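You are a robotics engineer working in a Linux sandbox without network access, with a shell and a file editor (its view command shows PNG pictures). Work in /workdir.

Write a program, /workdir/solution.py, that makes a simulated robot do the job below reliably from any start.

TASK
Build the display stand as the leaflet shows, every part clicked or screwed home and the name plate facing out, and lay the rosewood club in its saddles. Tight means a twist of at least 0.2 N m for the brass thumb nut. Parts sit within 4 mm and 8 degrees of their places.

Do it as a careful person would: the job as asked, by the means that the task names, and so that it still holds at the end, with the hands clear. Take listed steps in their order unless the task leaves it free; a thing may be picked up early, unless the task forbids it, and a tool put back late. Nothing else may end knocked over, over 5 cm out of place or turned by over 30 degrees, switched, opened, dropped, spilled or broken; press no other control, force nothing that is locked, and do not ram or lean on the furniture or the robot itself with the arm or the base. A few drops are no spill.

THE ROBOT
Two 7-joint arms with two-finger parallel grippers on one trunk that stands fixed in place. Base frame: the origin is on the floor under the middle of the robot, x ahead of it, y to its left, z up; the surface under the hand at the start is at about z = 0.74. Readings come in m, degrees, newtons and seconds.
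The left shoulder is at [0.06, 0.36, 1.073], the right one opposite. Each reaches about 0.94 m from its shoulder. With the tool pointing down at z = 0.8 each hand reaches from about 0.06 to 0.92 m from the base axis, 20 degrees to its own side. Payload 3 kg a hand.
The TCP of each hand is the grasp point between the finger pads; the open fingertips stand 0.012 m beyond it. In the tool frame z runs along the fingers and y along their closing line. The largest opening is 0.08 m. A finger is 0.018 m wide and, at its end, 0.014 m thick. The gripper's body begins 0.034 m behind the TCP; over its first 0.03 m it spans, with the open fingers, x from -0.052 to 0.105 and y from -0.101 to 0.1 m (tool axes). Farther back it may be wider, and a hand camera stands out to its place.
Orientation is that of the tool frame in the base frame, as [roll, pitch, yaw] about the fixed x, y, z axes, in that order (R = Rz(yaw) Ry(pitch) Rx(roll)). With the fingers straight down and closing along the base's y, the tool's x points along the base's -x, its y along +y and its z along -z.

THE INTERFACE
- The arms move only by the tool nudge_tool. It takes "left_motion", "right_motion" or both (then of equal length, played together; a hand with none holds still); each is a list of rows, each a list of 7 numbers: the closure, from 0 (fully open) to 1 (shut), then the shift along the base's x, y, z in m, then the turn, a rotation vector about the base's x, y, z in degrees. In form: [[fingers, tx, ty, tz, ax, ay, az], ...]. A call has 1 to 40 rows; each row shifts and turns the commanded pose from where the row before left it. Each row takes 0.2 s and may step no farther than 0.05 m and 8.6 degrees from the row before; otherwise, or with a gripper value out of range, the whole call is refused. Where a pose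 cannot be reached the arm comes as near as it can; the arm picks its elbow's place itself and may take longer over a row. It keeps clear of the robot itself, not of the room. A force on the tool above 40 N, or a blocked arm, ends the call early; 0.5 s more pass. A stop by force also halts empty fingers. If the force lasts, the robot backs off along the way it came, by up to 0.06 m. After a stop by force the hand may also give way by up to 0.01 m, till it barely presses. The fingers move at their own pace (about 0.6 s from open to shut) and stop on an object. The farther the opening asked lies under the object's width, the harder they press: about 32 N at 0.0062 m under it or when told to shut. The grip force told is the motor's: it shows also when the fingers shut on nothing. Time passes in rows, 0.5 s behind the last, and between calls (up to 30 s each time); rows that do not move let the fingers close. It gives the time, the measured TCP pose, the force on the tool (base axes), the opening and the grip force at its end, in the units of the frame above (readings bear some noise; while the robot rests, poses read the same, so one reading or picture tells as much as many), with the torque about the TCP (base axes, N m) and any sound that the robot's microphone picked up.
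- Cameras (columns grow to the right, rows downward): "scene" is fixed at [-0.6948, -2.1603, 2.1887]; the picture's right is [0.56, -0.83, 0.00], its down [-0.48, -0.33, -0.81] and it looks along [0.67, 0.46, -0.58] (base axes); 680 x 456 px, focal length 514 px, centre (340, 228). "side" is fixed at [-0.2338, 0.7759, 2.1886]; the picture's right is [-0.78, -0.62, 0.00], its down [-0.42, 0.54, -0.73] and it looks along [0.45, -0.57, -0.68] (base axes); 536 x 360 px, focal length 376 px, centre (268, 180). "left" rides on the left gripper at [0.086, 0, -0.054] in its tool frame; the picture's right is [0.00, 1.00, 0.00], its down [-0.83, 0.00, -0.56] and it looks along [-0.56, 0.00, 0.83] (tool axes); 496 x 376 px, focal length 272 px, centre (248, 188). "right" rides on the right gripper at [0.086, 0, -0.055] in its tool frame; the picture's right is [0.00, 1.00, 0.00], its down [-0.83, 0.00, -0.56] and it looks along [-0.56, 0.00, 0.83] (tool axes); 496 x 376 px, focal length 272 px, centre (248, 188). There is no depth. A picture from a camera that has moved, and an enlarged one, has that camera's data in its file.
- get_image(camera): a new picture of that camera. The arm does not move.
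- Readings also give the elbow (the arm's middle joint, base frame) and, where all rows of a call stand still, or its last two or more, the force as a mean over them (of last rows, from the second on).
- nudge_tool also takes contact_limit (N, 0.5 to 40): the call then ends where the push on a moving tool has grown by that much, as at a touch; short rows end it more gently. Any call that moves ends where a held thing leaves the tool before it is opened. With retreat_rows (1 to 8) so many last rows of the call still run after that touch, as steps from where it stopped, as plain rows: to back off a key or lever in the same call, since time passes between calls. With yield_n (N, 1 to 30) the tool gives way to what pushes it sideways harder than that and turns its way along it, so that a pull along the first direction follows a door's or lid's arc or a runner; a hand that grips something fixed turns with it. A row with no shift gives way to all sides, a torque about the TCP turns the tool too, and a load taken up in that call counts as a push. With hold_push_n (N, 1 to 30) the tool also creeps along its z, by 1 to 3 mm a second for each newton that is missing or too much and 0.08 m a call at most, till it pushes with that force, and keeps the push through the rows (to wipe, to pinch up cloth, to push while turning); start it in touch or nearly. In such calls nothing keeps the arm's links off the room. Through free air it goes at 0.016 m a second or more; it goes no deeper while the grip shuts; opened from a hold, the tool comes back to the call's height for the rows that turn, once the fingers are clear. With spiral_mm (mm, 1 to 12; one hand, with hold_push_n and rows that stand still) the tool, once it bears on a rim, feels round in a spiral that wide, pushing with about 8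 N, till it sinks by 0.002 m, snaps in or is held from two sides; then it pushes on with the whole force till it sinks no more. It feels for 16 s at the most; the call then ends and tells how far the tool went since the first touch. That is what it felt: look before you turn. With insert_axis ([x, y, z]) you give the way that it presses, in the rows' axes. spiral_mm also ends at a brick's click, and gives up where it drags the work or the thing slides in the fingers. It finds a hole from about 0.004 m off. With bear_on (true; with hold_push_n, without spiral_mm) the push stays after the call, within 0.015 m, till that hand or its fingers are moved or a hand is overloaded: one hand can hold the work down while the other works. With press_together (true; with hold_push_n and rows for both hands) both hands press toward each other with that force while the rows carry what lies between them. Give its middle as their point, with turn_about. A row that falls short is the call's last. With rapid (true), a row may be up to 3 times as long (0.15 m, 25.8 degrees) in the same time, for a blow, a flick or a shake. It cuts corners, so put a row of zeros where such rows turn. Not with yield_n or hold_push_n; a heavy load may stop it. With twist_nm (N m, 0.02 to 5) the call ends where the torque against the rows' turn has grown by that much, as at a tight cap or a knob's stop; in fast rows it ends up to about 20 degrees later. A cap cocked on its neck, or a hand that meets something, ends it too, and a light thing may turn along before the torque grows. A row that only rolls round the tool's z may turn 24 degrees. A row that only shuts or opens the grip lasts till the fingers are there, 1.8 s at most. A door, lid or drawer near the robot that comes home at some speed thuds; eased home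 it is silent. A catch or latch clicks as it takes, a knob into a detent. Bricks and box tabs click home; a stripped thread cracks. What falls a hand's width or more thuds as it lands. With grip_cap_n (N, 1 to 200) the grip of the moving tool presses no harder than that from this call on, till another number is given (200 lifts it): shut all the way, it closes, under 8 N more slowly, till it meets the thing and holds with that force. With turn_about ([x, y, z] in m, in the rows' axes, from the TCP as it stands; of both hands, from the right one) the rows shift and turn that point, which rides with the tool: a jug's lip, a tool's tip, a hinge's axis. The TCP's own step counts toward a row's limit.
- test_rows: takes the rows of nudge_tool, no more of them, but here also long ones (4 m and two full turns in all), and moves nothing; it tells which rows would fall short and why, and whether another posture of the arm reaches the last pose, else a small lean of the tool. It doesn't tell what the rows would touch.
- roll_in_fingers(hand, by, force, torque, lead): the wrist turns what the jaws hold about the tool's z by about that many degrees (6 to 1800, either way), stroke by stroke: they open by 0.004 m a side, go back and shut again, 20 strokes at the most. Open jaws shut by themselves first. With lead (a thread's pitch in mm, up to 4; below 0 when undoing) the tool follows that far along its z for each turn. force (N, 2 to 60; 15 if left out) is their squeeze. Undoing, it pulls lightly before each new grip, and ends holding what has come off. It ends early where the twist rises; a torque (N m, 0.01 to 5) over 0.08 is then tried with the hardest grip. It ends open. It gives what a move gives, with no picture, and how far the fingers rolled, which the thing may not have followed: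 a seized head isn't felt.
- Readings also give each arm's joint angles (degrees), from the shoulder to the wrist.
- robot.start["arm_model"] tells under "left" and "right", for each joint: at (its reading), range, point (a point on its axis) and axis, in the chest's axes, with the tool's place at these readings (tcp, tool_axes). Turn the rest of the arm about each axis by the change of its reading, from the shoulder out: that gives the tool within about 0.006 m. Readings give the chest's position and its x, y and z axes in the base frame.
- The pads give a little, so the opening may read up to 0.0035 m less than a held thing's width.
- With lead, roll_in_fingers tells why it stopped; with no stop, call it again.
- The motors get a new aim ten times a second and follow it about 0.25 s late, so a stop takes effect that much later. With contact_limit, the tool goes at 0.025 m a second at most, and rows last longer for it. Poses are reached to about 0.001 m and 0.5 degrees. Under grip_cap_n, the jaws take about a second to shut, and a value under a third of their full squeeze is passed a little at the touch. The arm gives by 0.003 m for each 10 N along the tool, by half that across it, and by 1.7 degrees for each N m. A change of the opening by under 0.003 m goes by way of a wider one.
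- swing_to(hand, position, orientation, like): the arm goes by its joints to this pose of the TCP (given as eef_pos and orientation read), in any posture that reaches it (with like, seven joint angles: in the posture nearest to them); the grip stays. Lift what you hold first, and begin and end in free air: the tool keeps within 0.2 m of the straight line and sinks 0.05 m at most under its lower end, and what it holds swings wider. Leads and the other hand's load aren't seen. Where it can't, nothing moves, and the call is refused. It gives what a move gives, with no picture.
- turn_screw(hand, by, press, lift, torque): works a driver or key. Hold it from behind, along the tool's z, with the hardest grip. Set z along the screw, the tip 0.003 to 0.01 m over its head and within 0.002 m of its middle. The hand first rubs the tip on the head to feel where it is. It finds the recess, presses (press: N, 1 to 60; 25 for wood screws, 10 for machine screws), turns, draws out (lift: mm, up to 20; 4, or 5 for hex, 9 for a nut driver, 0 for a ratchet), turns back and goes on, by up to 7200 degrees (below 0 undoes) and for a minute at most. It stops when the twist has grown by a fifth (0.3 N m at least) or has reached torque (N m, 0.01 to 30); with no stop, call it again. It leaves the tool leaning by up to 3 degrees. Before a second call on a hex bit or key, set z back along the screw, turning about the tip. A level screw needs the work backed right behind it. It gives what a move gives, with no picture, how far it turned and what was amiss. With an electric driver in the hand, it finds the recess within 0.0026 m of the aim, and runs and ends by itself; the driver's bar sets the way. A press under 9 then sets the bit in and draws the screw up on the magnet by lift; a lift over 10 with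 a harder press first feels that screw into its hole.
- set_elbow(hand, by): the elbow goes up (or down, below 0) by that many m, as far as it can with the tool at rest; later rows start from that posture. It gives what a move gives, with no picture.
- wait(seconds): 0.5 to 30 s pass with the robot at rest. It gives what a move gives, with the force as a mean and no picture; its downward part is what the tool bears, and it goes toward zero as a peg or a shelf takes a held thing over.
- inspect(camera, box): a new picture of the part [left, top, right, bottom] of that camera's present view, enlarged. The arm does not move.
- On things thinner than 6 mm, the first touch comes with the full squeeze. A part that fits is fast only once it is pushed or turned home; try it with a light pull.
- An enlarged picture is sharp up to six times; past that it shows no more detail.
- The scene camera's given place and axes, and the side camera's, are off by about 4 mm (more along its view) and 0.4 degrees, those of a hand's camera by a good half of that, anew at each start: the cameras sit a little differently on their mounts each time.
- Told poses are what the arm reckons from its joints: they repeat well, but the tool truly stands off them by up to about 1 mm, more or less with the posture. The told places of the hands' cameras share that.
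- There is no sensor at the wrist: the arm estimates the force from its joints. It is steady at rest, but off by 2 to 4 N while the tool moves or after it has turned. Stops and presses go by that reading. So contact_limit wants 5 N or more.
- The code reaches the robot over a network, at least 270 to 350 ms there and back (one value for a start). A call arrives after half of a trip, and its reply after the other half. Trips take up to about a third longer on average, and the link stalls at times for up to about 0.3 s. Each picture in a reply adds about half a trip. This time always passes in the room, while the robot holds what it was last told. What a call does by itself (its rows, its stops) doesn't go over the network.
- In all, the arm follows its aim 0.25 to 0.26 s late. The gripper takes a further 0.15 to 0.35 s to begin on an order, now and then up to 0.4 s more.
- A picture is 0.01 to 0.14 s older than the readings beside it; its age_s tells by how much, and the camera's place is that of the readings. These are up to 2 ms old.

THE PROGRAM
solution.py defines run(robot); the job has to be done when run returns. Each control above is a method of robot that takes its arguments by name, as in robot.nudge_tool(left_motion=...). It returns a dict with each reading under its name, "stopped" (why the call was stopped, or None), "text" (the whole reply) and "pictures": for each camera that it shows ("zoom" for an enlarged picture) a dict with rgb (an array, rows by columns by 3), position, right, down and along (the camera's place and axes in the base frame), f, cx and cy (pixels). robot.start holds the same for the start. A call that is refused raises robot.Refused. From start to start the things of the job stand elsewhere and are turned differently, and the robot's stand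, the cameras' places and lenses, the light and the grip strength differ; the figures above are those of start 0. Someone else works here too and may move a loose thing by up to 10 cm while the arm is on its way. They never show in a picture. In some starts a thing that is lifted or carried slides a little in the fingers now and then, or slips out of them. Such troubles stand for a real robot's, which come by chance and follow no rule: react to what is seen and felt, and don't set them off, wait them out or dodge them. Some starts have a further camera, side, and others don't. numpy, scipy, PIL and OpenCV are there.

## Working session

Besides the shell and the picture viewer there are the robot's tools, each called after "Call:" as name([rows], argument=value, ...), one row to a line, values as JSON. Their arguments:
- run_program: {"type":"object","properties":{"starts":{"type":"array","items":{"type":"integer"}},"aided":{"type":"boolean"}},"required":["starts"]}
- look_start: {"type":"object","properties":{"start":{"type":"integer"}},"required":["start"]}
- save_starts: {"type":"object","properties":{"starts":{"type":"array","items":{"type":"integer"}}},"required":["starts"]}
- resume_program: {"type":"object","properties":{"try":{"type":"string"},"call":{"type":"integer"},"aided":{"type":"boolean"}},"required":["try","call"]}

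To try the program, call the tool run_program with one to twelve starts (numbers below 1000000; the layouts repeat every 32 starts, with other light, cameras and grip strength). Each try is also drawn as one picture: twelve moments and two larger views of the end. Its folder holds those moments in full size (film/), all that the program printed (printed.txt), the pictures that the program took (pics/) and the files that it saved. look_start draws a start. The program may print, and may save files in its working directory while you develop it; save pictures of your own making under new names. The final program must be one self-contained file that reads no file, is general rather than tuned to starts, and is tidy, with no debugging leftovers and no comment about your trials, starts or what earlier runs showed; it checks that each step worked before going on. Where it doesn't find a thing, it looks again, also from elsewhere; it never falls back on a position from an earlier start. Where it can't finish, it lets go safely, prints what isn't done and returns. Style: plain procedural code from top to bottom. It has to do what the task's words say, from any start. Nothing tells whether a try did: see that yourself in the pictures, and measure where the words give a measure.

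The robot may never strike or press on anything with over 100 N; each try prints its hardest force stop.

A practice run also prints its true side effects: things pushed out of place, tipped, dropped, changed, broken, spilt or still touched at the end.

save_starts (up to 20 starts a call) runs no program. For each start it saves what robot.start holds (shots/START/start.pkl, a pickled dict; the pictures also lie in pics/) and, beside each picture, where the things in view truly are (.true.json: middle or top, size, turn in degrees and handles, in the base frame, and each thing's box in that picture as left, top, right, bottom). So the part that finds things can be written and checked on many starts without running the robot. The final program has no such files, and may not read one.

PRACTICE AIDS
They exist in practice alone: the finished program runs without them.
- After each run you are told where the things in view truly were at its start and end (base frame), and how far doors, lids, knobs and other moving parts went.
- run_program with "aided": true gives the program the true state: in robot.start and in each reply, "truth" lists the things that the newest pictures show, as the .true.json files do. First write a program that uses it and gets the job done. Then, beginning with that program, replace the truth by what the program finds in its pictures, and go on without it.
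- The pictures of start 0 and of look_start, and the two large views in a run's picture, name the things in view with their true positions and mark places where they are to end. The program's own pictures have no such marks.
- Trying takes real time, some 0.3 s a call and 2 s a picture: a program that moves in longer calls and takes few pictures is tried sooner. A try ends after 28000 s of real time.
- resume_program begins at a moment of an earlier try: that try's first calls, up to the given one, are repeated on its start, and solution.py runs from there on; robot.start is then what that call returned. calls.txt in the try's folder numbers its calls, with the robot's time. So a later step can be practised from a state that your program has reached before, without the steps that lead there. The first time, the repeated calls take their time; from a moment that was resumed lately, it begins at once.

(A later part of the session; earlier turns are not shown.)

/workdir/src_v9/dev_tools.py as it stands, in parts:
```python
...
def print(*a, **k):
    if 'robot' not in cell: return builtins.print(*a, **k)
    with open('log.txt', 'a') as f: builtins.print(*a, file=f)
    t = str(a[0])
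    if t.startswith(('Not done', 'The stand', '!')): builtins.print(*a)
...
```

```bash
cd /workdir && cat > t40.py <<'E'
import glob,re
for f in sorted(glob.glob('runs/043_*/log.txt')+glob.glob('runs/037_*/log.txt')):
    T=open(f).read().split('STEP ')
    for s in T:
        if not s.startswith('nut'): continue
        st=re.findall(r'stroke (\d+) sum (\d+) (\d) (\S+)',s)
        if not st: continue
        tail=[f"{x[2]}:{float(x[3]):+.2f}" for x in st[-9:]]
        mv=re.findall(r'stand plinth v\d+ share (\S+) .*moved \[(.*?)\] \[(.*?)\]',s)[-1]
        ag=re.findall(r'again plinth \[(.*?)\]',s)
        print(f[14:17],re.findall(r'strokes (.*)',s)[-1],st[-1][1],' '.join(tail),'|',mv[0],mv[1].split()[:2],mv[2].split()[2],'AGAIN' if ag else '', 'STOP' if 'passed its limit' in s else '')
E
python t40.py; cat x_nut2.py | head -40
```

```text
170 -100 100 8.5 2138 1:+0.13 0:+0.06 0:+0.00 1:+0.15 2:+0.34 3:+0.38 4:+0.20 5:+0.21 6:+0.10 | 0.80 ['0.1', '0.5'] -0.1  
170 -100 100 0.6 810 2:-0.03 3:+0.07 4:+0.29 3:+0.08 2:+0.03 3:+0.02 4:+0.21 5:-0.18 6:-0.01 | 0.77 ['-0.2', '-1.1'] 0.1 AGAIN 
171 -100 100 8.5 2280 0:+0.01 1:+0.35 2:+0.12 1:+0.29 2:+0.22 3:+0.26 4:+0.13 5:+0.12 6:+0.00 | 0.79 ['0.9', '2.2'] 0.5  
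171 -100 100 0.6 360 4:-0.19 1:-0.25 0:-0.13 1:-0.05 2:-0.02 3:-0.37 4:-0.05 5:+0.16 6:-0.10 | 0.69 ['0.5', '-0.2'] 0.2 AGAIN 
172 -100 100 8.1 2178 0:+0.00 0:+0.19 0:+0.03 1:+0.38 2:+0.19 3:+0.26 4:+0.33 5:+0.30 6:+0.26 | 0.76 ['0.5', '-0.'] -0.3  
172 -100 100 8.1 2180 0:-0.07 0:-0.11 0:-0.04 1:+0.15 2:+0.46 3:+0.51 4:+0.42 5:+0.25 6:+0.43 | 0.68 ['1.', '-0.8'] -0.  
173 -40 60 0.4 855 4:-0.24 3:-0.19 2:-0.27 3:-0.12 4:-0.28 5:-0.15 4:-0.13 3:+0.10 2:-0.22 | 0.77 ['-0.', '-0.2'] -0.4 AGAIN 
173 -100 100 8.4 2290 0:-0.13 1:+0.21 2:+0.11 3:+0.46 2:+0.05 3:+0.17 4:+0.23 5:-0.20 6:+0.19 | 0.76 ['0.6', '-0.1'] 0.3  
174 -100 100 8.0 2660 2:-0.02 3:+0.05 2:+0.00 1:-0.09 2:-0.10 3:+0.12 2:-0.07 1:+0.11 0:+0.09 | 0.80 ['-0.6', '-0.2'] -0.4  
174 -100 100 7.8 2610 1:+0.18 2:+0.23 1:+0.02 2:+0.06 3:-0.04 4:-0.06 3:-0.15 4:+0.04 3:-0.22 | 0.77 ['-0.3', '0.3'] 0.1  
175 -100 100 7.5 2185 0:-0.15 0:-0.05 0:+0.08 1:+0.30 2:+0.30 3:+0.25 4:+0.29 5:+0.23 6:+0.30 | 0.78 ['0.6', '0.2'] -0.1  
175 -100 100 8.0 2300 0:-0.02 1:+0.06 2:+0.18 3:+0.18 4:+0.14 5:+0.20 4:+0.26 5:+0.14 6:+0.14 | 0.70 ['-0.2', '-0.6'] 0.4  
176 -100 100 7.5 2225 0:-0.14 1:+0.25 0:+0.18 1:+0.51 2:+0.17 3:+0.34 4:+0.25 5:+0.43 6:+0.20 | 0.73 ['0.3', '-0.5'] -0.3  
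176 -100 100 8.5 2198 0:-0.15 0:+0.04 0:+0.15 1:+0.37 2:+0.43 3:+0.46 4:+0.23 5:+0.32 6:+0.17 | 0.76 ['1.4', '-2.'] 0.2  
177 -100 100 8.2 2693 1:+0.05 0:+0.09 1:+0.25 2:+0.08 3:-0.04 4:-0.19 5:+0.01 4:-0.08 5:-0.12 | 0.76 ['0.5', '0.9'] -1.  
177 -10 100 8.0 2645 0:+0.12 0:-0.15 0:+0.02 0:+0.14 0:+0.00 0:+0.12 0:+0.05 1:-0.02 0:+0.04 | 0.72 ['0.3', '-0.2'] 0.3  
178 -100 100 8.2 2203 0:+0.13 0:+0.05 0:-0.01 1:+0.19 2:+0.18 3:+0.11 4:+0.31 5:+0.43 6:+0.58 | 0.72 ['0.', '-0.1'] -0.3  
178 -100 100 7.4 2191 0:-0.01 0:-0.07 0:-0.20 1:+0.45 2:+0.49 3:+0.36 4:+0.52 5:+0.16 6:+0.37 | 0.79 ['0.4', '-0.8'] 0.4  
179 -100 100 7.8 2284 0:-0.07 1:+0.25 2:+0.39 3:+0.43 4:+0.13 5:+0.29 4:+0.10 5:+0.30 6:+0.24 | 0.76 ['-0.1', '0.4'] -0.1  
179 -100 100 8.1 2218 0:-0.05 0:+0.04 0:+0.13 1:+0.30 2:+0.25 3:+0.02 4:+0.26 5:+0.19 6:+0.25 | 0.77 ['-0.7', '-0.6'] -0.  
183 -100 100 8.1 2681 4:+0.04 3:-0.14 2:+0.10 1:+0.04 0:+0.15 1:+0.05 2:+0.04 3:+0.16 4:+0.19 | 0.68 ['1.4', '-1.4'] -0.1  
183 -100 100 7.5 2541 0:+0.01 0:-0.20 1:+0.13 0:-0.12 1:+0.14 0:+0.00 1:+0.14 0:+0.07 1:+0.24 | 0.62 ['0.', '-0.3'] 0.2 AGAIN 
190 -100 100 7.7 2263 0:+0.02 0:+0.18 0:+0.18 1:+0.41 2:+0.25 3:+0.17 4:+0.08 5:-0.13 6:-0.09 | 0.79 ['0.7', '-0.5'] -0.6  
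190 -100 100 7.7 2317 0:+0.12 1:+0.26 2:+0.23 3:+0.27 2:+0.24 3:+0.24 4:+0.06 5:+0.28 6:+0.33 | 0.76 ['0.5', '0.5'] 0.2  STOP
191 -100 100 8.3 2276 0:+0.03 0:+0.00 0:+0.18 1:-0.09 2:+0.11 3:-0.22 4:+0.04 5:+0.06 6:+0.06 | 0.65 ['0.4', '0.'] -0.7  
191 -100 100 8.0 2215 0:-0.14 0:-0.06 0:+0.07 1:+0.31 2:+0.44 3:+0.56 4:+0.27 5:+0.22 6:+0.36 | 0.74 ['0.3', '-0.8'] 0.1  
192 -100 100 7.5 2346 0:+0.14 1:+0.34 2:+0.16 3:+0.13 2:+0.07 3:+0.23 4:+0.29 5:+0.20 6:+0.40 | 0.72 ['0.5', '0.2'] -0.2  
192 -100 100 7.8 2208 0:-0.30 0:+0.01 0:+0.07 1:+0.13 2:+0.10 3:+0.16 4:+0.26 5:+0.25 6:+0.20 | 0.78 ['0.1', '0.5'] 0.3  
193 -100 100 8.2 2698 0:+0.08 0:+0.25 0:+0.06 0:+0.07 1:+0.11 2:+0.20 3:+0.17 4:+0.19 5:+0.06 | 0.66 ['-0.2', '0.4'] -0.3  
193 -100 100 0.1 765 1:-0.16 2:+0.05 1:-0.16 2:+0.04 3:-0.17 4:+0.06 5:-0.17 4:-0.07 5:+0.00 | 0.72 ['-0.1', '-1.2'] -0.4 AGAIN 
194 -100 100 8.8 2185 0:-0.06 0:+0.03 0:-0.12 1:+0.51 2:+0.72 3:+0.36 4:+0.44 5:+0.31 6:+0.43 | 0.75 ['0.3', '-1.'] -0.4  
194 -100 100 7.7 2139 0:-0.15 0:-0.05 0:+0.09 1:+0.02 2:+0.27 3:+0.61 4:+0.44 5:+0.43 6:+0.18 | 0.69 ['1.2', '-0.6'] 0.3  
195 -100 100 7.8 2201 0:+0.16 0:+0.02 0:+0.19 1:+0.22 2:+0.06 3:+0.26 4:+0.23 5:+0.31 6:+0.30 | 0.76 ['-0.2', '-0.'] -0.4  
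195 -100 100 7.6 2205 0:+0.20 1:+0.30 0:+0.11 1:+0.59 2:+0.02 3:+0.22 4:+0.32 5:+0.16 6:+0.35 | 0.76 ['-0.3', '0.1'] 0.1  
196 -100 100 8.4 2173 0:-0.17 0:+0.05 0:+0.02 1:+0.27 2:+0.20 3:+0.24 4:+0.53 5:+0.18 6:+0.25 | 0.74 ['-2.3', '-0.8'] -0.8  
196 -10 100 7.8 2349 0:+0.11 0:+0.02 0:+0.03 1:+0.34 2:+0.32 3:+0.32 4:+0.24 5:+0.19 6:+0.25 | 0.70 ['1.6', '-1.5'] 0.5  
197 -100 100 8.2 2261 0:+0.06 0:+0.04 0:+0.22 1:+0.11 2:+0.38 3:+0.32 4:+0.40 5:+0.56 6:+0.47 | 0.24 ['2.7', '-1.7'] 0.9 AGAIN 
197 -100 100 7.5 2350 1:-0.19 0:-0.44 0:+0.01 1:-0.15 2:-0.23 3:-0.21 4:-0.06 5:-0.26 6:-0.13 | 0.71 ['0.4', '0.5'] 0.1  
198 -100 100 7.7 2221 0:+0.06 0:-0.02 0:+0.10 1:+0.25 2:+0.27 3:+0.20 4:+0.35 5:+0.31 6:+0.09 | 0.69 ['-2.3', '-0.8'] -0.8  
198 -100 100 8.1 2227 0:+0.09 0:+0.09 0:+0.02 1:+0.11 2:+0.07 3:+0.06 4:+0.26 5:+0.18 6:+0.26 | 0.67 ['-0.7', '0.7'] 0.2  
def screw_tight(part, home):
    hand, width = part['hand'], part['width']
    first, axis = tool(hand), part['pose'][:3, 3]
    height, sunk = part['pose'][2, 3] - home[2, 3], 0
    VERBOSE[0] = 0
    def pose_at(angle, sink):
        return shifted(turned_about(first, axis, angle), -min(sink, height) * UP)
    def stroke(end, step, lead, settle=1, **options):
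        start = turn_between(first, tool(hand))[2]
        angles = np.linspace(start, end, int(abs(end - start) / step) + 2)[1:]
        move(hand, *(pose_at(angle, sunk + (start - angle) * lead) for angle in angles), settle=settle, **options)
        return start - turn_between(first, tool(hand))[2]
    def anew(to=50):
        set_gap(hand, width + 0.007); stroke(to, 7, 0); set_gap(hand, 0)
    def tr():
        T = cell['robot'].get_image(camera=hand)['truth']
        return [(x['name'][:1], x['centre'], x['yaw']) for x in T if x['name'] == 'walnut plinth' or ('nut' in x['name'] and np.hypot(*(np.array(x['centre'][:2]) - tool(hand)[:2, 3])) < 0.02)]
    stroke(50, 7, 0)
    for k in range(11):
        sunk += LEAD * stroke(-100, 7, LEAD); anew()
    print(time.strftime('%M:%S'), 'coarse', sunk / LEAD, tr())
    T = []
    for k in range(10):
        sunk += LEAD * stroke(30, 3, LEAD, settle=3); T.append(reading(hand, 'wrist_torque')[2]); anew()
    print(time.strftime('%M:%S'), 'free', sunk / LEAD, T, np.mean(T), tr())
    stroke(50, 7, 0); set_gap(hand, width + 0.007); stroke(0, 7, 0)
    for tq in 0.1, 0.2, 0.3, 0.4:
        r = command('roll_in_fingers', hand=hand, by=400 if tq == 0.1 else 60, force=15, torque=tq, lead=1.5)
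        print(time.strftime('%M:%S'), 'roll', tq, [l for l in r['text'].split('\n') if not l.startswith(('left_', 'right_', 'chest', 'truth', 'time'))], reading(hand, 'orientation'), tr())
        stroke(0, 7, 0)
    sunk = height
    anew()
    for by, n in (10, 8), (20, 10):
        T = []
        for k in range(n):
            stroke(50 - by, 3, 0, settle=3); T.append(reading(hand, 'wrist_torque')[2]); anew()
        print(time.strftime('%M:%S'), 'tight', by, T, np.mean(T), tr())
    part['fast'] = True
```

```bash
cd /workdir && cmp solution.py final_v1.py && echo same && wc -l solution.py && python lint.py | head -20 && ls runs | tail -5
```

```text
same
2108 solution.py
unused local .rim x
unused local .rim y
unused local .rim z
unused local .rim width
unused local .rim depth
unused local .rim up
unused local .rim rounding
unused local .rim corners
unused local .rim walls
unused local .posts x
unused local .posts y
unused local .posts low
unused local .posts high
unused local .posts width
unused local .posts depth
unused local .posts rounding
unused local .tube places
unused local .tube radii
unused local .tube upper
unused local .plate_shape field
043_start194
043_start195
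043_start196
043_start197
043_start198
```

```bash
cd /workdir && sed -n 1,520p solution.py
```

```text
"""Builds the display stand in the order of its leaflet and lays the club in its saddles.

Both hand cameras survey the table. Each part is then looked at closely, picked up (and passed to the other
hand by way of the table if one arm can't reach both of its places), sighted over its seat, pushed or screwed
home, and checked. Lengths are in m and angles in degrees, but the parts' shapes are given in mm.
"""
import itertools

import cv2
import numpy as np
from scipy.interpolate import CubicSpline
from scipy.spatial.transform import Rotation

MM = 0.001
UP = np.array([0.0, 0.0, 1.0])
HANDS = ('left', 'right')
SIDE = {'left': 1, 'right': -1}

cell = {}  # the robot, its last readings and all that is known about the table


# ---------------------------------------------------------------- frames

def frame(position=(0, 0, 0), rotation=np.eye(3)):
    pose = np.eye(4)
    pose[:3, :3], pose[:3, 3] = rotation, position
    return pose


def turn(axes, degrees):
    return Rotation.from_euler(axes, degrees, degrees=True).as_matrix()


def inverse(pose):
    return np.linalg.inv(pose)


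def carry_points(pose, points):
    return np.asarray(points) @ pose[:3, :3].T + pose[:3, 3]


def shifted(pose, offset):
    return frame(pose[:3, 3] + offset, pose[:3, :3])


def unit(vectors):
    return vectors / (np.linalg.norm(vectors, axis=-1, keepdims=True) + 1e-12)


def heading(vector):
    return np.degrees(np.arctan2(vector[1], vector[0]))


def wrap(degrees, period=360):
    return (degrees + period / 2) % period - period / 2


def lean(pose):
    return np.degrees(np.arccos(np.clip(pose[2, 2], -1, 1)))


def apart(pose, other):
    return np.linalg.norm(pose[:3, 3] - other[:3, 3])


def turn_between(pose, other):
    return Rotation.from_matrix(other[:3, :3] @ pose[:3, :3].T).as_rotvec(degrees=True)


# ---------------------------------------------------------------- shapes
# An edge point is a row of: place, tangent, the normals of its two faces, radius of its rounding.
# A solid is a row of: centre, half sizes, radius of its upright corners, radius added all round.

def line(start, end, face_a, face_b, rounding=0.0, spacing=1.5):
    start, end = np.array(start, float), np.array(end, float)
    length = np.linalg.norm(end - start)
    count = int(np.clip(length / spacing, 3, 14 + length / 12))
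    share = 0.5 + (np.arange(count) - (count - 1) / 2) / count * (1 - min(0.25, 1.5 / length))
    rest = np.r_[unit(end - start), face_a, face_b, rounding * MM]
    return np.c_[(start + share[:, None] * (end - start)) * MM, np.tile(rest, (count, 1))]


def rim(x, y, z, width, depth, up=1, side=1, rounding=0.0):
    """A level rectangle between a face that looks up or down and walls that look outward (side 1) or hide (0)."""
    corners = [(x + a * (width / 2 - rounding), y + b * (depth / 2 - rounding), z - up * rounding)
               for a, b in ((-1, -1), (1, -1), (1, 1), (-1, 1))]
    walls = [(0, -side, 0), (side, 0, 0), (0, side, 0), (-side, 0, 0)]
    return np.vstack([line(corners[i], corners[(i + 1) % 4], (0, 0, up), walls[i], rounding) for i in range(4)])


def posts(x, y, low, high, width, depth, rounding=0.0):
    """The four upright edges of a block; with a rounding of half its width, the outline of a cylinder."""
    spots = [(a, b, x + a * (width / 2 - rounding), y + b * (depth / 2 - rounding)) for a in (-1, 1) for b in (-1, 1)]
    return np.vstack([line((u, v, low), (u, v, high), (a, 0, 0), (0, b, 0), rounding) for a, b, u, v in spots])


def ring(x, y, z, radius, up=1, side=1):
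    angles = np.linspace(0, 2 * np.pi, int(16 + 2.4 * radius), endpoint=False)
    cos, sin, nil = np.cos(angles), np.sin(angles), np.zeros_like(angles)
    places = np.c_[x + radius * cos, y + radius * sin, z + nil] * MM
    return np.c_[places, -sin, cos, nil, nil, nil, up + nil, side * cos, side * sin, nil, nil]


def cylinder(low, high, radius):
    return [ring(0, 0, high, radius), ring(0, 0, low, radius, -1),
            posts(0, 0, low, high, 2 * radius, 2 * radius, radius)]


def tube(places, tangents, radii):
    """The outline of a round body, from points on its spine."""
    level = unit(np.cross(tangents, UP))
    upper = np.cross(level, tangents)
    return np.vstack([np.c_[places * MM, tangents, a * level, b * upper, radii * MM] for a in (-1, 1) for b in (-1, 1)])


def ball(x, y, z, radius):
    angles = np.linspace(0, np.pi, 24, endpoint=False)
    return tube(np.tile([x, y, z], (24, 1)), np.c_[np.cos(angles), np.sin(angles), 0 * angles], np.full(24, radius))


def block(x, y, low, high, width, depth, corner=0.0):
    return np.array([x, y, (low + high) / 2, width / 2, depth / 2, (high - low) / 2, corner, 0]) * MM


def drum(x, y, low, high, radius):
    return block(x, y, low, high, 2 * radius, 2 * radius, radius)


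def bead(x, y, z, radius):
    return np.array([x, y, z, 0, 0, 0, 0, radius]) * MM


def distance_to(solids, points):
    """The signed distance from each point to the nearest of the solids."""
    x, y, z = (np.abs(points[..., None, i] - solids[:, i]) - solids[:, 3 + i] for i in range(3))
    x, y = x + solids[:, 6], y + solids[:, 6]
    across = np.hypot(np.maximum(x, 0), np.maximum(y, 0)) + np.minimum(np.maximum(x, y), 0) - solids[:, 6]
    outside = np.hypot(np.maximum(across, 0), np.maximum(z, 0))
    return (outside + np.minimum(np.maximum(across, z), 0) - solids[:, 7]).min(-1)


def spots(xs, ys, zs):
    return np.array(list(itertools.product(xs, ys, zs)), float) * MM


def round_spots(radius, z):
    return ring(0, 0, z, radius)[::3, :3]


def skin(low, high, spacing):
    """Points all over the faces of a box."""
    points = spots(*(np.linspace(a, b, int(np.ceil((b - a) / spacing)) + 1) for a, b in zip(low, high)))
    return points[((points == points.min(0)) | (points == points.max(0))).any(1)]


def shape(edges, solids, stuff, marks, period, **facts):
    """marks are points that show the colour of its stuff; period is the least turn that leaves it the same.

    Further facts: floors are the heights above the table at which it may stand; widths tell how thick it is for each
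    yaw of the hand; handles are where it is held when upright, and waists and cheeks where it is held as it lies;
    steady is the lean from which it falls back on its foot; rolls are the turns about its length with which a long
    part may come to rest; tenon is how far it can sink into a hole; a lathe part is round; one that clicks does so
    when home.
    """
    solids = np.array(solids)
    extent = solids[:, 3:6] + solids[:, 7:]
    bounds = np.array([(solids[:, :3] - extent).min(0), (solids[:, :3] + extent).max(0)])
    return dict(dict(floors=(0, 4), steady=0, tenon=0, lathe=False, clicks=False, cheeks=[]), edges=np.vstack(edges),
                solids=solids, bounds=bounds, stuff=stuff, marks=marks, period=period, **facts)


def bare_shape(solids):
    """A shape that is only kept clear of."""
    return shape([np.zeros((0, 13))], solids, None, None, 360)


def plinth_shape():
    edges = [rim(0, 0, 0, 458, 128), rim(0, 0, -24, 470, 140, -1), rim(0, -44, 0, 111.2, 7.2, 1, 0),
             rim(-175, 12, 0, 12.8, 18.8, 1, 0), rim(175, 12, 0, 20.8, 28.8, 1, 0)]
    solids = [block(0, 0, -24, 0, 458, 128), block(0, 0, -24, -12, 470, 140)]
    for side in (-1, 1):
        edges += [ring(110 * side, -42, 0, 4.4, 1, 0), ring(85 * side, 12, 24.2, 2.95),
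                  posts(85 * side, 12, 1, 16, 8, 8, 4)]
        solids += [drum(85 * side, 12, 0, 24, 3.7)]
    return shape(edges, solids, 'walnut', spots((-210, -140, 140, 210), (-50, 0, 50), (0,)), 360, floors=(24,))


def leaflet_shape():
    edges = [line((-210, -96, 3), (210, -96, 3), (0, -0.9, 0.45), UP)]
    edges += [line((x, -96, 3), (x, 38, 265), (0, -0.9, 0.45), UP) for x in (-210, 210)]
    edges += [line((x, -86, 1), (x, 0, 1), UP, UP) for x in (-210, 210)]
    solids = [block(0, 0.255 * (z + 12), z, z + 12, 418, 192 - 0.51 * (z + 12)) for z in range(0, 264, 12)]
    marks = np.vstack([spots(range(-200, 201, 25), (y,), (z,)) for y, z in ((-93, 9), (-86, 22))])
    return shape(edges, solids, 'paper', marks, 360, floors=(0,))


def tray_shape(width, depth, edges, fittings):
    walls = [block(a * (width - 4) / 2, 0, 0, 12.5, 4, depth) for a in (-1, 1)]
    walls += [block(0, a * (depth - 4) / 2, 0, 12.5, width, 4) for a in (-1, 1)]
    return shape([rim(0, 0, 12, width, depth), rim(0, 0, 0, width, depth, -1)] + edges,
                 [block(0, 0, 0, 4, width, depth)] + walls + fittings,
                 'plastic', spots((-70, 0, 70), (-145, -80, -20, 40, 90, 148), (4,)), 360, floors=(0,))


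def brass_tray_shape():
    sockets = (-3, -135), (52, -122)
    fittings = [drum(52, y, 0, 18, 3) for y in (124, 62, 0, -60)] + [drum(x, y, 0, 15, 9) for x, y in sockets]
    fittings += [block(-42, y, 0, 11, 64, 8) for y in (-41, 89)]
    return tray_shape(180, 330, [ring(x, y, 15, r) for x, y in sockets for r in (4.6, 9)], fittings)


def pillar_tray_shape():
    fittings = [(-45, 116, 32, 39), (42, 116, 40, 49), (0, -115, 130, 20)]
    return tray_shape(170, 320, [rim(x, y, 16, width, depth) for x, y, width, depth in fittings],
                      [block(x, y, 0, 16, width, depth) for x, y, width, depth in fittings])


def panel_shape():
    edges = [rim(0, 0, 8, 230, 52), rim(0, 0, 0, 230, 52, -1), ring(0, 0, 8, 18.5, 1, 0),
             ring(-85, 0, 8, 4.4, 1, 0), ring(85, 0, 8, 4.4, 1, 0)]
    marks = spots((-105, -60, -35, 35, 60, 105), (-12, 12), (8,))
    return shape(edges, [block(0, 0, 0, 8, 230, 52)], 'red leather', marks, 180, floors=(0, 11), steady=20,
                 widths={0: 52}, handles=[(x, 0, 13.5) for x in (0, 35, -35)],
                 waists=[(x, 0, 4) for x in (0, 35, -35, 70, -70)], rolls=np.arange(-45, 46, 22.5))


def washer_shape():
    edges = cylinder(0, 8, 18) + [ring(0, 0, 9, 5, 1, 0), ring(0, 0, 0, 5, -1, 0)]
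    return shape(edges, [drum(0, 0, 0, 8, 18), drum(0, 0, 0, 8.8, 6)], 'silver', round_spots(11, 8.7), 0, lathe=True,
                 steady=40, widths={0: 36}, handles=[(0, 0, 12.7)], waists=[(0, 0, 4)])


def nut_shape():
    edges = cylinder(0.25, 13.25, 13.5) + [ring(0, 0, 0, 4.05, -1, 0)]
    return shape(edges, [drum(0, 0, 0, 13, 13.3), drum(0, 0, 13, 16, 6)], 'brass', round_spots(8, 16), 0, lathe=True,
                 steady=40, widths={0: 27}, handles=[(0, 0, 14)], waists=[(0, 0, 6.5)])


def token_shape():
    digits = [(-7.9, 1.35, -0.8, 1.35), (-7.9, 1.35, -8.5, -4.7), (-7, -8.9, -2.5, -8.9), (0.3, -9, 8.4, -9),
              (8.4, -9, 8.4, -6.2), (1.8, 1.2, 6.5, 1.3), (8.2, -0.8, 8.1, -2.8), (7.6, -3.8, 4.8, -6.1),
              (4.2, -2.6, 0.8, -6)]
    edges = cylinder(1, 21, 18) + [ring(0, 0, 22, 17), ring(0, 0, 0, 17, -1, 0)]
    edges += [line((a, b, 22), (c, d, 22), UP, UP, spacing=0.9) for a, b, c, d in digits]
    return shape(edges, [drum(0, 0, 1, 21, 18), drum(0, 0, 0, 22, 17)], 'pale wood', round_spots(15, 22), 360,
                 lathe=True, steady=30, widths=dict.fromkeys(range(0, 360, 20), 36), handles=[(0, 0, 21.5)],
                 waists=[(0, 0, 11)])


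def plate_shape():
    field = [(-52, -3, 15), (52, -3, 15), (52, -3, 37), (-52, -3, 37)]
    edges = [rim(0, 0, 40, 110, 6), posts(0, 0, 1, 40, 110, 6), rim(0, 0, 0, 110, 6, -1)]
    edges += [line(field[i - 1], field[i], (0, -1, 0), (0, -1, 0), spacing=4) for i in range(4)]
    return shape(edges, [block(0, 0, 0, 40, 110, 6)], 'brass', spots(range(-50, 51, 10), (0,), (40,)), 360, tenon=12,
                 widths={0: 6, 180: 6}, handles=[(x, 0, z) for z in (34, 43) for x in (0, -35, 35)],
                 waists=[(x, 0, 20) for x in (0, -25, 25, -47, 47)], rolls=np.arange(0, 360, 22.5))


def concho_shape():
    edges = cylinder(10, 18.75, 14) + [ring(0, 0, 24, 4.65), posts(0, 0, 1, 9, 8, 8, 4), ring(0, 0, 1, 4, -1),
                                       ring(0, 0, 0, 3, -1, 0)]
    solids = [drum(0, 0, 0, 10, 3.6), drum(0, 0, 10, 18.75, 14), drum(0, 0, 18, 21, 9.5), bead(0, 0, 23, 4.2)]
    return shape(edges, solids, 'turquoise', round_spots(1.5, 27), 0, lathe=True, clicks=True, steady=40,
                 tenon=10, widths={0: 28}, handles=[(0, 0, 24)], waists=[(0, 0, 14.4)])


def pillar_shape(width, depth, tenon_width, tenon_depth):
    edges = [rim(0, 0, 74, tenon_width - 2.4, tenon_depth - 2.4), rim(0, 0, 73, tenon_width, tenon_depth),
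             posts(0, 0, 67, 73, tenon_width, tenon_depth), rim(0, 0, 66.5, tenon_width, tenon_depth, 1, 0),
             rim(0, 0, 66.5, width, depth, 1, 1, 2), posts(0, 0, 14, 64, width, depth, 2),
             rim(0, 0, 11.5, width, depth, -1, 1, 2), posts(0, 0, 1, 11.5, tenon_width, tenon_depth),
             rim(0, 0, 0.5, tenon_width, tenon_depth, -1)]
    solids = [block(0, 0, 12, 66, width - 0.6, depth - 0.6, 2), block(0, 0, 0, 73, tenon_width, tenon_depth)]
    marks = np.vstack([spots((-width / 2, width / 2), (0,), (25, 50)), spots((0,), (-depth / 2, depth / 2), (25, 50))])
    return shape(edges, solids, 'walnut', marks, 180, clicks=True, tenon=11.5, widths={0: depth, 90: width},
                 handles=[(0, 0, 55), (0, 0, 64)], waists=[(0, 0, z) for z in (39, 57, 21)])


def saddle_shape(width, depth, mortise_width, mortise_depth):
    edges = [rim(0, 0, 10, width, depth, 0), posts(0, 0, 0, 10, width, depth), rim(0, 0, 0, width, depth, -1),
             rim(0, 0, 14, width, depth, 1, 1, 1), rim(0, 0, 0, mortise_width, mortise_depth, -1, 0)]
    solids = [block(0, 0, 0, 13.5, width - 0.6, depth - 0.6)]
    for y in (3.5 - depth / 2, depth / 2 - 3.5):
        edges += [rim(0, y, 25, width, 7, 1, 1, 2), posts(0, y, 15, 23, width, 7, 2)]
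        solids += [block(0, y, 13, 24.4, width - 0.6, 6.4)]
    marks = spots((-width / 4, width / 4), (-depth / 5, 0, depth / 5), (14,))
    widths = {0: depth, 90: width} if depth < 70 else {90: width}
    return shape(edges, solids, 'tan leather', marks, 180, clicks=True, steady=30, widths=widths,
                 handles=[(0, 0, 13), (0, 0, 17)], waists=[(0, y * depth, z) for y in (-0.3, 0.3, 0) for z in (7, 12)],
                 cheeks=[(0, y, 20) for y in (3.5 - depth / 2, depth / 2 - 3.5)])


def club_shape():
    knots = np.array([[-238, 9, 13, 11.7], [-200, 9.2, 13.2, 10.7], [-150, 9.6, 13.4, 10.9], [-75, 11, 13.9, 11.6],
                      [0, 14.1, 14.5, 12.5], [60, 17.6, 15.2, 13.8], [110, 21.6, 16, 15.5], [150, 23, 18.1, 18.8],
                      [185, 23.1, 21.2, 22], [210, 20.3, 25.7, 22.5]])
    spline, stations = CubicSpline(knots[:, 0], knots), np.linspace(-238, 205, 45)
    spine = spline(stations)
    edges = [tube(spine[:, :3], unit(spline(stations, 1)[:, :3]), spine[:, 3]), ball(217.5, -12.6, 34.3, 33.1)]
    solids = [bead(*point) for point in spine] + [bead(217.5, -12.6, 34.3, 33.1)]
    marks = (spine[:, :3] + spine[:, 3:] * UP)[::3] * MM
    return shape(edges, solids, 'rosewood', marks, 360, floors=(0, 92), steady=20, widths={0: 33, 180: 33},
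                 handles=[(85, 19.6, 16)], waists=[(85, 19.6, 16)], rolls=[*range(-45, 46, 15), *range(-177, -116, 15)])


SHAPES = {
    'plinth': plinth_shape(), 'leaflet': leaflet_shape(),
    'brass tray': brass_tray_shape(), 'pillar tray': pillar_tray_shape(),
    'panel': panel_shape(), 'washer': washer_shape(), 'nut': nut_shape(), 'token': token_shape(),
    'plate': plate_shape(), 'concho': concho_shape(), 'club': club_shape(),
    'slim pillar': pillar_shape(24, 30, 12, 18), 'stout pillar': pillar_shape(32, 40, 20, 28),
    'small saddle': saddle_shape(30, 58, 12.8, 18.8), 'large saddle': saddle_shape(56, 96, 20.8, 28.8),
    'lamp': bare_shape([drum(0, 0, -1500, 1500, 25)]),
}

# The range of each stuff's colour: red less green and green less blue, as shares of their sum, and brightness.
COLOURS = {
    'table top': ((0.0, 0.17), (0.06, 0.22), (80, 255)),
    'walnut': ((0.05, 0.30), (0.0, 0.18), (25, 170)),
    'paper': ((-0.03, 0.07), (-0.04, 0.035), (110, 255)),
    'plastic': ((-0.04, 0.06), (-0.06, 0.05), (30, 170)),
    'rosewood': ((0.08, 0.40), (-0.02, 0.12), (30, 170)),
    'red leather': ((0.22, 0.55), (-0.03, 0.12), (40, 190)),
    'brass': ((0.01, 0.25), (0.08, 0.28), (60, 240)),
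    'silver': ((-0.02, 0.13), (-0.05, 0.05), (80, 255)),
    'pale wood': ((0.01, 0.20), (0.03, 0.15), (70, 245)),
    'turquoise': ((-0.22, -0.03), (-0.04, 0.08), (80, 245)),
    'tan leather': ((0.06, 0.26), (0.08, 0.20), (70, 220)),
}

# The leaflet's steps: the part, where its foot ends up (mm from the middle of the plinth's top, x to the right
# and y to the back), and how far above that it first meets its stud, hole or tenon.
STEPS = [
    ('panel', (0, 12, 0), 24.5),
    ('washer', (85, 12, 8), 16.5), ('washer', (-85, 12, 8), 16.5),
    ('nut', (85, 12, 17), 8.7), ('nut', (-85, 12, 17), 8.7),
    ('token', (0, 12, 0), 8),
    ('plate', (0, -44, -12), 12),
    ('concho', (110, -42, -10), 10), ('concho', (-110, -42, -10), 10),
    ('slim pillar', (-175, 12, -11.5), 11.5), ('stout pillar', (175, 12, -11.5), 11.5),
    ('small saddle', (-175, 12, 55), 7.5), ('large saddle', (175, 12, 55), 7.5),
    ('club', (-23.2, 8.5, 68), 11),
]


def make_thing(kind, pose):
    """Later marks: a held part has its hand, its width there and its pose in that hand; a fast one can't be lifted."""
    return dict(kind=kind, model=SHAPES[kind], pose=pose, fast=False)


def things_of(kind):
    return [thing for thing in cell['things'] if thing['kind'] == kind]


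def others_than(*things):
    return [other for other in cell['things'] if not any(other is thing for thing in things)]


def corners(thing, margin=0.0):
    low, high = thing['model']['bounds']
    return carry_points(thing['pose'], list(itertools.product(*zip(low - margin, high + margin))))


def middle(thing):
    return corners(thing).mean(0)


def span(model):
    return np.ptp(model['bounds'], axis=0).max()


def body_points(model, spacing=6):
    points = spots(*(np.linspace(a, b, int((b - a) / spacing) + 2) for a, b in model['bounds'].T / MM))
    return points[distance_to(model['solids'], points) < 0.001]


def at_rest(model, rotation):
    """The pose in which the shape, so turned, has its middle over the origin and its lowest point at height 0."""
    solids, upward = model['solids'], rotation[2]
    reach = (np.abs(upward) * (solids[:, 3:6] - solids[:, 6:7] * (1, 1, 0))).sum(1)
    reach += solids[:, 6] * np.hypot(*upward[:2]) + solids[:, 7]
    return frame((*-(rotation @ model['bounds'].mean(0))[:2], (reach - solids[:, :3] @ upward).max()), rotation)


def distance_from(things, points, limit=0.03):
    """The signed distance from each point to the nearest of the things, or the limit if that is less."""
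    nearest = np.full(len(points), limit)
    for thing in things:
        local, (low, high) = carry_points(inverse(thing['pose']), points), thing['model']['bounds']
        near = np.all((local > low - limit) & (local < high + limit), axis=1)
        if near.any():
            nearest[near] = np.minimum(nearest[near], distance_to(thing['model']['solids'], local[near]))
    return nearest


# ---------------------------------------------------------------- the arms

FINGERS_DOWN = np.diag([-1.0, 1.0, -1.0])
WIDEST = 0.08
WRIST_MIDDLE = -45


def tool_pose(position, yaw, pitch=0.0, roll=0.0):
    """Fingers down; at yaw 0 the camera is on the robot's side, and a pitch tips the fingers away from it."""
    tilt = Rotation.from_rotvec([roll, -pitch, 0], degrees=True).as_matrix()
    return frame(position, turn('z', yaw) @ tilt @ FINGERS_DOWN)


def yaw_at(hand, pose, wrist):
    return heading(pose[:3, 3] - cell['shoulder'][hand]) + wrist * SIDE[hand]


def tool_angles(hand, pose, wrist=WRIST_MIDDLE):
    """Yaw, pitch and roll, with the yaw counted within the turn that keeps the last joint nearest to wrist."""
    rotation = pose[:3, :3] @ FINGERS_DOWN
    yaw = heading((rotation[0, 0] + rotation[1, 1], rotation[1, 0] - rotation[0, 1]))
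    roll, pitch, _ = Rotation.from_matrix(turn('z', -yaw) @ rotation).as_rotvec(degrees=True)
    expected = yaw_at(hand, pose, wrist)
    return np.array([expected + wrap(yaw - expected), -pitch, roll])


def reading(hand, name):
    return np.array(cell['reading'][f'{hand}_{name}'])


def tool(hand):
    return frame(reading(hand, 'eef_pos'), turn('xyz', reading(hand, 'orientation')))


def finger_gap(hand):
    return float(reading(hand, 'finger_gap'))


def closure(hand):
    return float(1 - cell['opening'][hand] / WIDEST)


def command(name, **arguments):
    cell['reading'] = reply = getattr(cell['robot'], name)(**arguments)
    cell['clicks'] += any(line.startswith('heard') and 'snap' in line for line in reply['text'].splitlines())
    for thing in cell['things']:
        if 'held' in thing:
            thing['pose'] = tool(thing['hand']) @ thing['held']
    return reply


def rows_through(hand, goals, pace, turn_pace=8):
    rows, last = [], tool(hand)
    start = np.r_[last[:3, 3], tool_angles(hand, last, reading(hand, 'joint angles')[6])]
    for goal in goals:
        change = np.r_[goal[:3, 3], tool_angles(hand, goal)] - start
        count = int(max(np.linalg.norm(change[:3]) / pace, np.abs(change[3:]).sum() / turn_pace)) + 1
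        for step in range(1, count + 1):
            between = start + change * step / count
            pose = tool_pose(between[:3], *between[3:])
            rows.append([closure(hand), *(pose[:3, 3] - last[:3, 3]), *turn_between(last, pose)])
            last = pose
        start = start + change
    return np.array(rows).tolist()


def still_rows(hand, count):
    return [[closure(hand), 0, 0, 0, 0, 0, 0]] * count


def nudge(hand, rows, **options):
    return command('nudge_tool', **{f'{hand}_motion': rows}, **options)


def move(hand, *goals, pace=0.04, settle=2, **options):
    """Takes the tool through the goals in straight lines; tells whether it came to the last of them."""
    rows = rows_through(hand, goals, pace) + still_rows(hand, settle)
    for first in range(0, len(rows), 40):
        if nudge(hand, rows[first:first + 40], **options)['stopped']:
            return False
    return apart(tool(hand), goals[-1]) < 0.004 and np.linalg.norm(turn_between(tool(hand), goals[-1])) < 3


def can_follow(hand, goals):
    for pace in (0.05, 0.08, 0.12, 0.2, 0.4):
        rows = rows_through(hand, goals, pace, 250 * pace)
        if len(rows) <= 40:
            return 'every row is in reach' in cell['robot'].test_rows(**{f'{hand}_motion': rows})['text']
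    return False


def ask_gap(hand, gap):
    """Sets the opening that the next rows will ask for."""
    cell['opening'][hand] = min(gap, WIDEST)


def set_gap(hand, gap):
    ask_gap(hand, gap)
    nudge(hand, still_rows(hand, 1))
    return finger_gap(hand)


def reach_margin(hand, pose):
    """How far, in m, the wrist is from the nearer bound of the shell that it can move in."""
    along, shoulder = pose[:3, 2], cell['shoulder'][hand]
    flange = pose[:3, 3] - 0.207 * along
    inward = shoulder - flange
    stretch = np.linalg.norm(flange + 0.088 * unit(inward - along * (inward @ along)) - shoulder)
    return min(0.712 - stretch, stretch - 0.228)


def arm_ease(hand, pose):
    """1 where the arm takes the pose with ease, 0 at its limits."""
    wrist = abs(tool_angles(hand, pose)[0] - yaw_at(hand, pose, WRIST_MIDDLE))
    camera = np.linalg.norm((carry_points(pose, (0.105, 0, -0.09)) - cell['shoulder'][hand])[:2])
    return min(reach_margin(hand, pose) / 0.025, (160 - wrist) / 25, (camera - 0.19) / 0.04, 1 - wrist / 3000)


# ---------------------------------------------------------------- pictures, and fitting shapes to them

FOOTPRINT = np.array([(x, y, z) for x in (-1, 1) for y in (-1, 1) for z in (-1, 1)])


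def finger_edges(gap):
    """The sharp edges of both fingertips that a hand's own camera sees, in the tool frame."""
```

```bash
cd /workdir && grep -n -i -E "open\(|pickle|truth|debug|start [0-9]|trial|earlier run|imwrite|\.save\(|TODO" solution.py | head -20; grep -n "print(" solution.py
```

```text
2086:        print('The robot refused:', refusal)
2108:    print('Not done: ' + ', '.join(left) if left else 'The stand is built and the club is on it.')
```

```bash
cd /workdir && grep -n "^def \|^# ---" solution.py | sed -n 75,260p
```

```text
549:def take_view(hand, around=None):
565:def project(view, points):
570:def sample(image, pixels):
576:def in_view(view, pixels, margin=3):
583:def hidden_by(model, points, eye):
596:def outline(model, pose, eye):
612:def in_sight(view, points, others):
622:def visible_edges(thing, view, others):
628:def search_edges(view, points, tangents, reach):
652:def draw_onto(pose, shown, doubt, reaches):
684:def fit(thing, views, others, doubt, reaches=(4, 2.5, 1.5, 1), nudges=()):
699:def edge_count(thing, views, others):
703:def tint_error(colours, stuff):
711:def colour_error(thing, views, others):
719:def corrected_mount(mount, views):
735:def calibrate(hand):
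751:# ---------------------------------------------------------------- finding things on the table
753:def make_chart(views, low, high, cell_size):
771:def seen_on_plane(chart, height):
781:def layer(chart, level):
795:def evidence(chart, level, sought):
803:def match_pattern(chart, points, sought, pad):
817:def peaks(chart, merit, count, radius):
826:def candidates(chart, model, count, rest, floors, colour=0.5):
846:def find_table_top(views):
866:def take_in_table(views):
872:def from_table_edge(place):
876:def nudges_for(model):
884:def spin_doubt(model):
888:def lettering(plate, views, others):
905:def as_it_reads(plate, views):
913:def floors_at(place, others, radius):
922:def set_on_floor(thing):
930:def appraise(thing, views, others):
940:def overlaps(thing, others, share):
947:def upright_things(chart, views, kind, count):
960:def cell_size_for(kind):
964:def table_chart(views, cell_size):
969:def search(views, wanted):
984:def leanings(model):
995:def may_lie(part):
1003:def refined(kind, pose, views):
1016:def without_known_edges(view):
1027:def lay_level(part):
1035:def poses_near(kind, views, place):
1046:def tumbled(part):
1052:def recognise(kind, views, place, guess=None):
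1070:def loose_and_mounted():
1075:def come_or_gone():
1082:def difference(old, new, known):
1097:def changed_places(views, count):
1110:# ---------------------------------------------------------------- planning grips and ways
1121:def other_hand(hand):
1125:def finger_points(gap):
1130:def hand_points(gap):
1134:def hand_as_thing(pose, gap):
1141:def room_for(points, obstacles):
1148:def from_tall_things(pose):
1153:def raised(pose):
1161:def make_grip(pose, width, cost):
1166:def fits_hand(model, grip):
1173:def grips(part):
1187:def was_refused(hand, place):
1192:def best_stance(hand, grip, pose, period, obstacles):
1211:def obstacles_for(part, pose):
1216:def stances(part, pose, choice, period, only=None):
1227:def least_cost(found):
1231:def best_move(part, sources, targets):
1239:def free_spots(part, count, rest, hands):
1260:def brink(place, width):
1265:def resting_places(part, hand, grip, rest, least):
1274:def choose_plan(parts, seat):
1293:def loose_grips(part):
1317:def toppling_plans(part, hand, grip):
1327:def taking_grips(part, grip):
1340:def meeting_pose(part, giver, given, taken):
1355:def righting_plan(part):
1376:def dragging_plan(part):
1401:def stop_between(first, last, share):
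1410:def route(hand, start, goal):
1429:def map_cells(points):
1434:def height_map(things):
1444:def room_to_slide(part, grasp):
1449:def low_route(hand, start, goal, part, grip):
1478:def vantage_poses(place, size):
1497:# ---------------------------------------------------------------- getting about, and looking
1504:def park(hand):
1517:def travel(hand, goal):
1523:def lookouts(rows):
1530:def tour(stops):
1539:def find_plinth(views):
1551:def survey():
1580:def survey_again():
1597:def find_stand_again():
1604:def views_round(place, size, details=()):
1616:def club_ends(pose):
1620:def sight_ball(club):
1628:def examine(kind, place, guess=None):
1641:def look_for(kind):
1658:def find_again(part, place, guess=None):
1667:def still_there(hand, part):
1679:def sight_stand(views, least=0.3):
1692:def sight_held(part, view, hidden_behind=()):
1709:# ---------------------------------------------------------------- handling the parts
1715:def holds(hand, width):
1719:def clear_of(hand, part, pose):
1727:def backed_off(pose, distance):
1731:def refuse(hand, place):
1736:def can_carry_out(plan):
1752:def workable_plan(parts, seat):
1766:def in_hand(part):
1780:def pick_up(plan):
1808:def carry_to(plan, pose):
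1819:def let_go(part):
1826:def lower(hand, goal):
1832:def set_aside(plan):
1851:def drag(plan):
1863:def hand_over(plan):
1887:def turned_about(pose, point, degrees):
1891:def screw_tight(part, home):
1941:def hook_in(part, goal):
1951:def push_home(part, goal):
1968:def bring_home(plan, seat, depth):
1998:def shows_as_known(hand, part):
2004:def is_seated(hand, part, seat):
2025:def join_stand(kind, foot):
2033:def mount(kind, foot, depth):
2077:def run(robot):
2090:def build():
2098:def finish():
```

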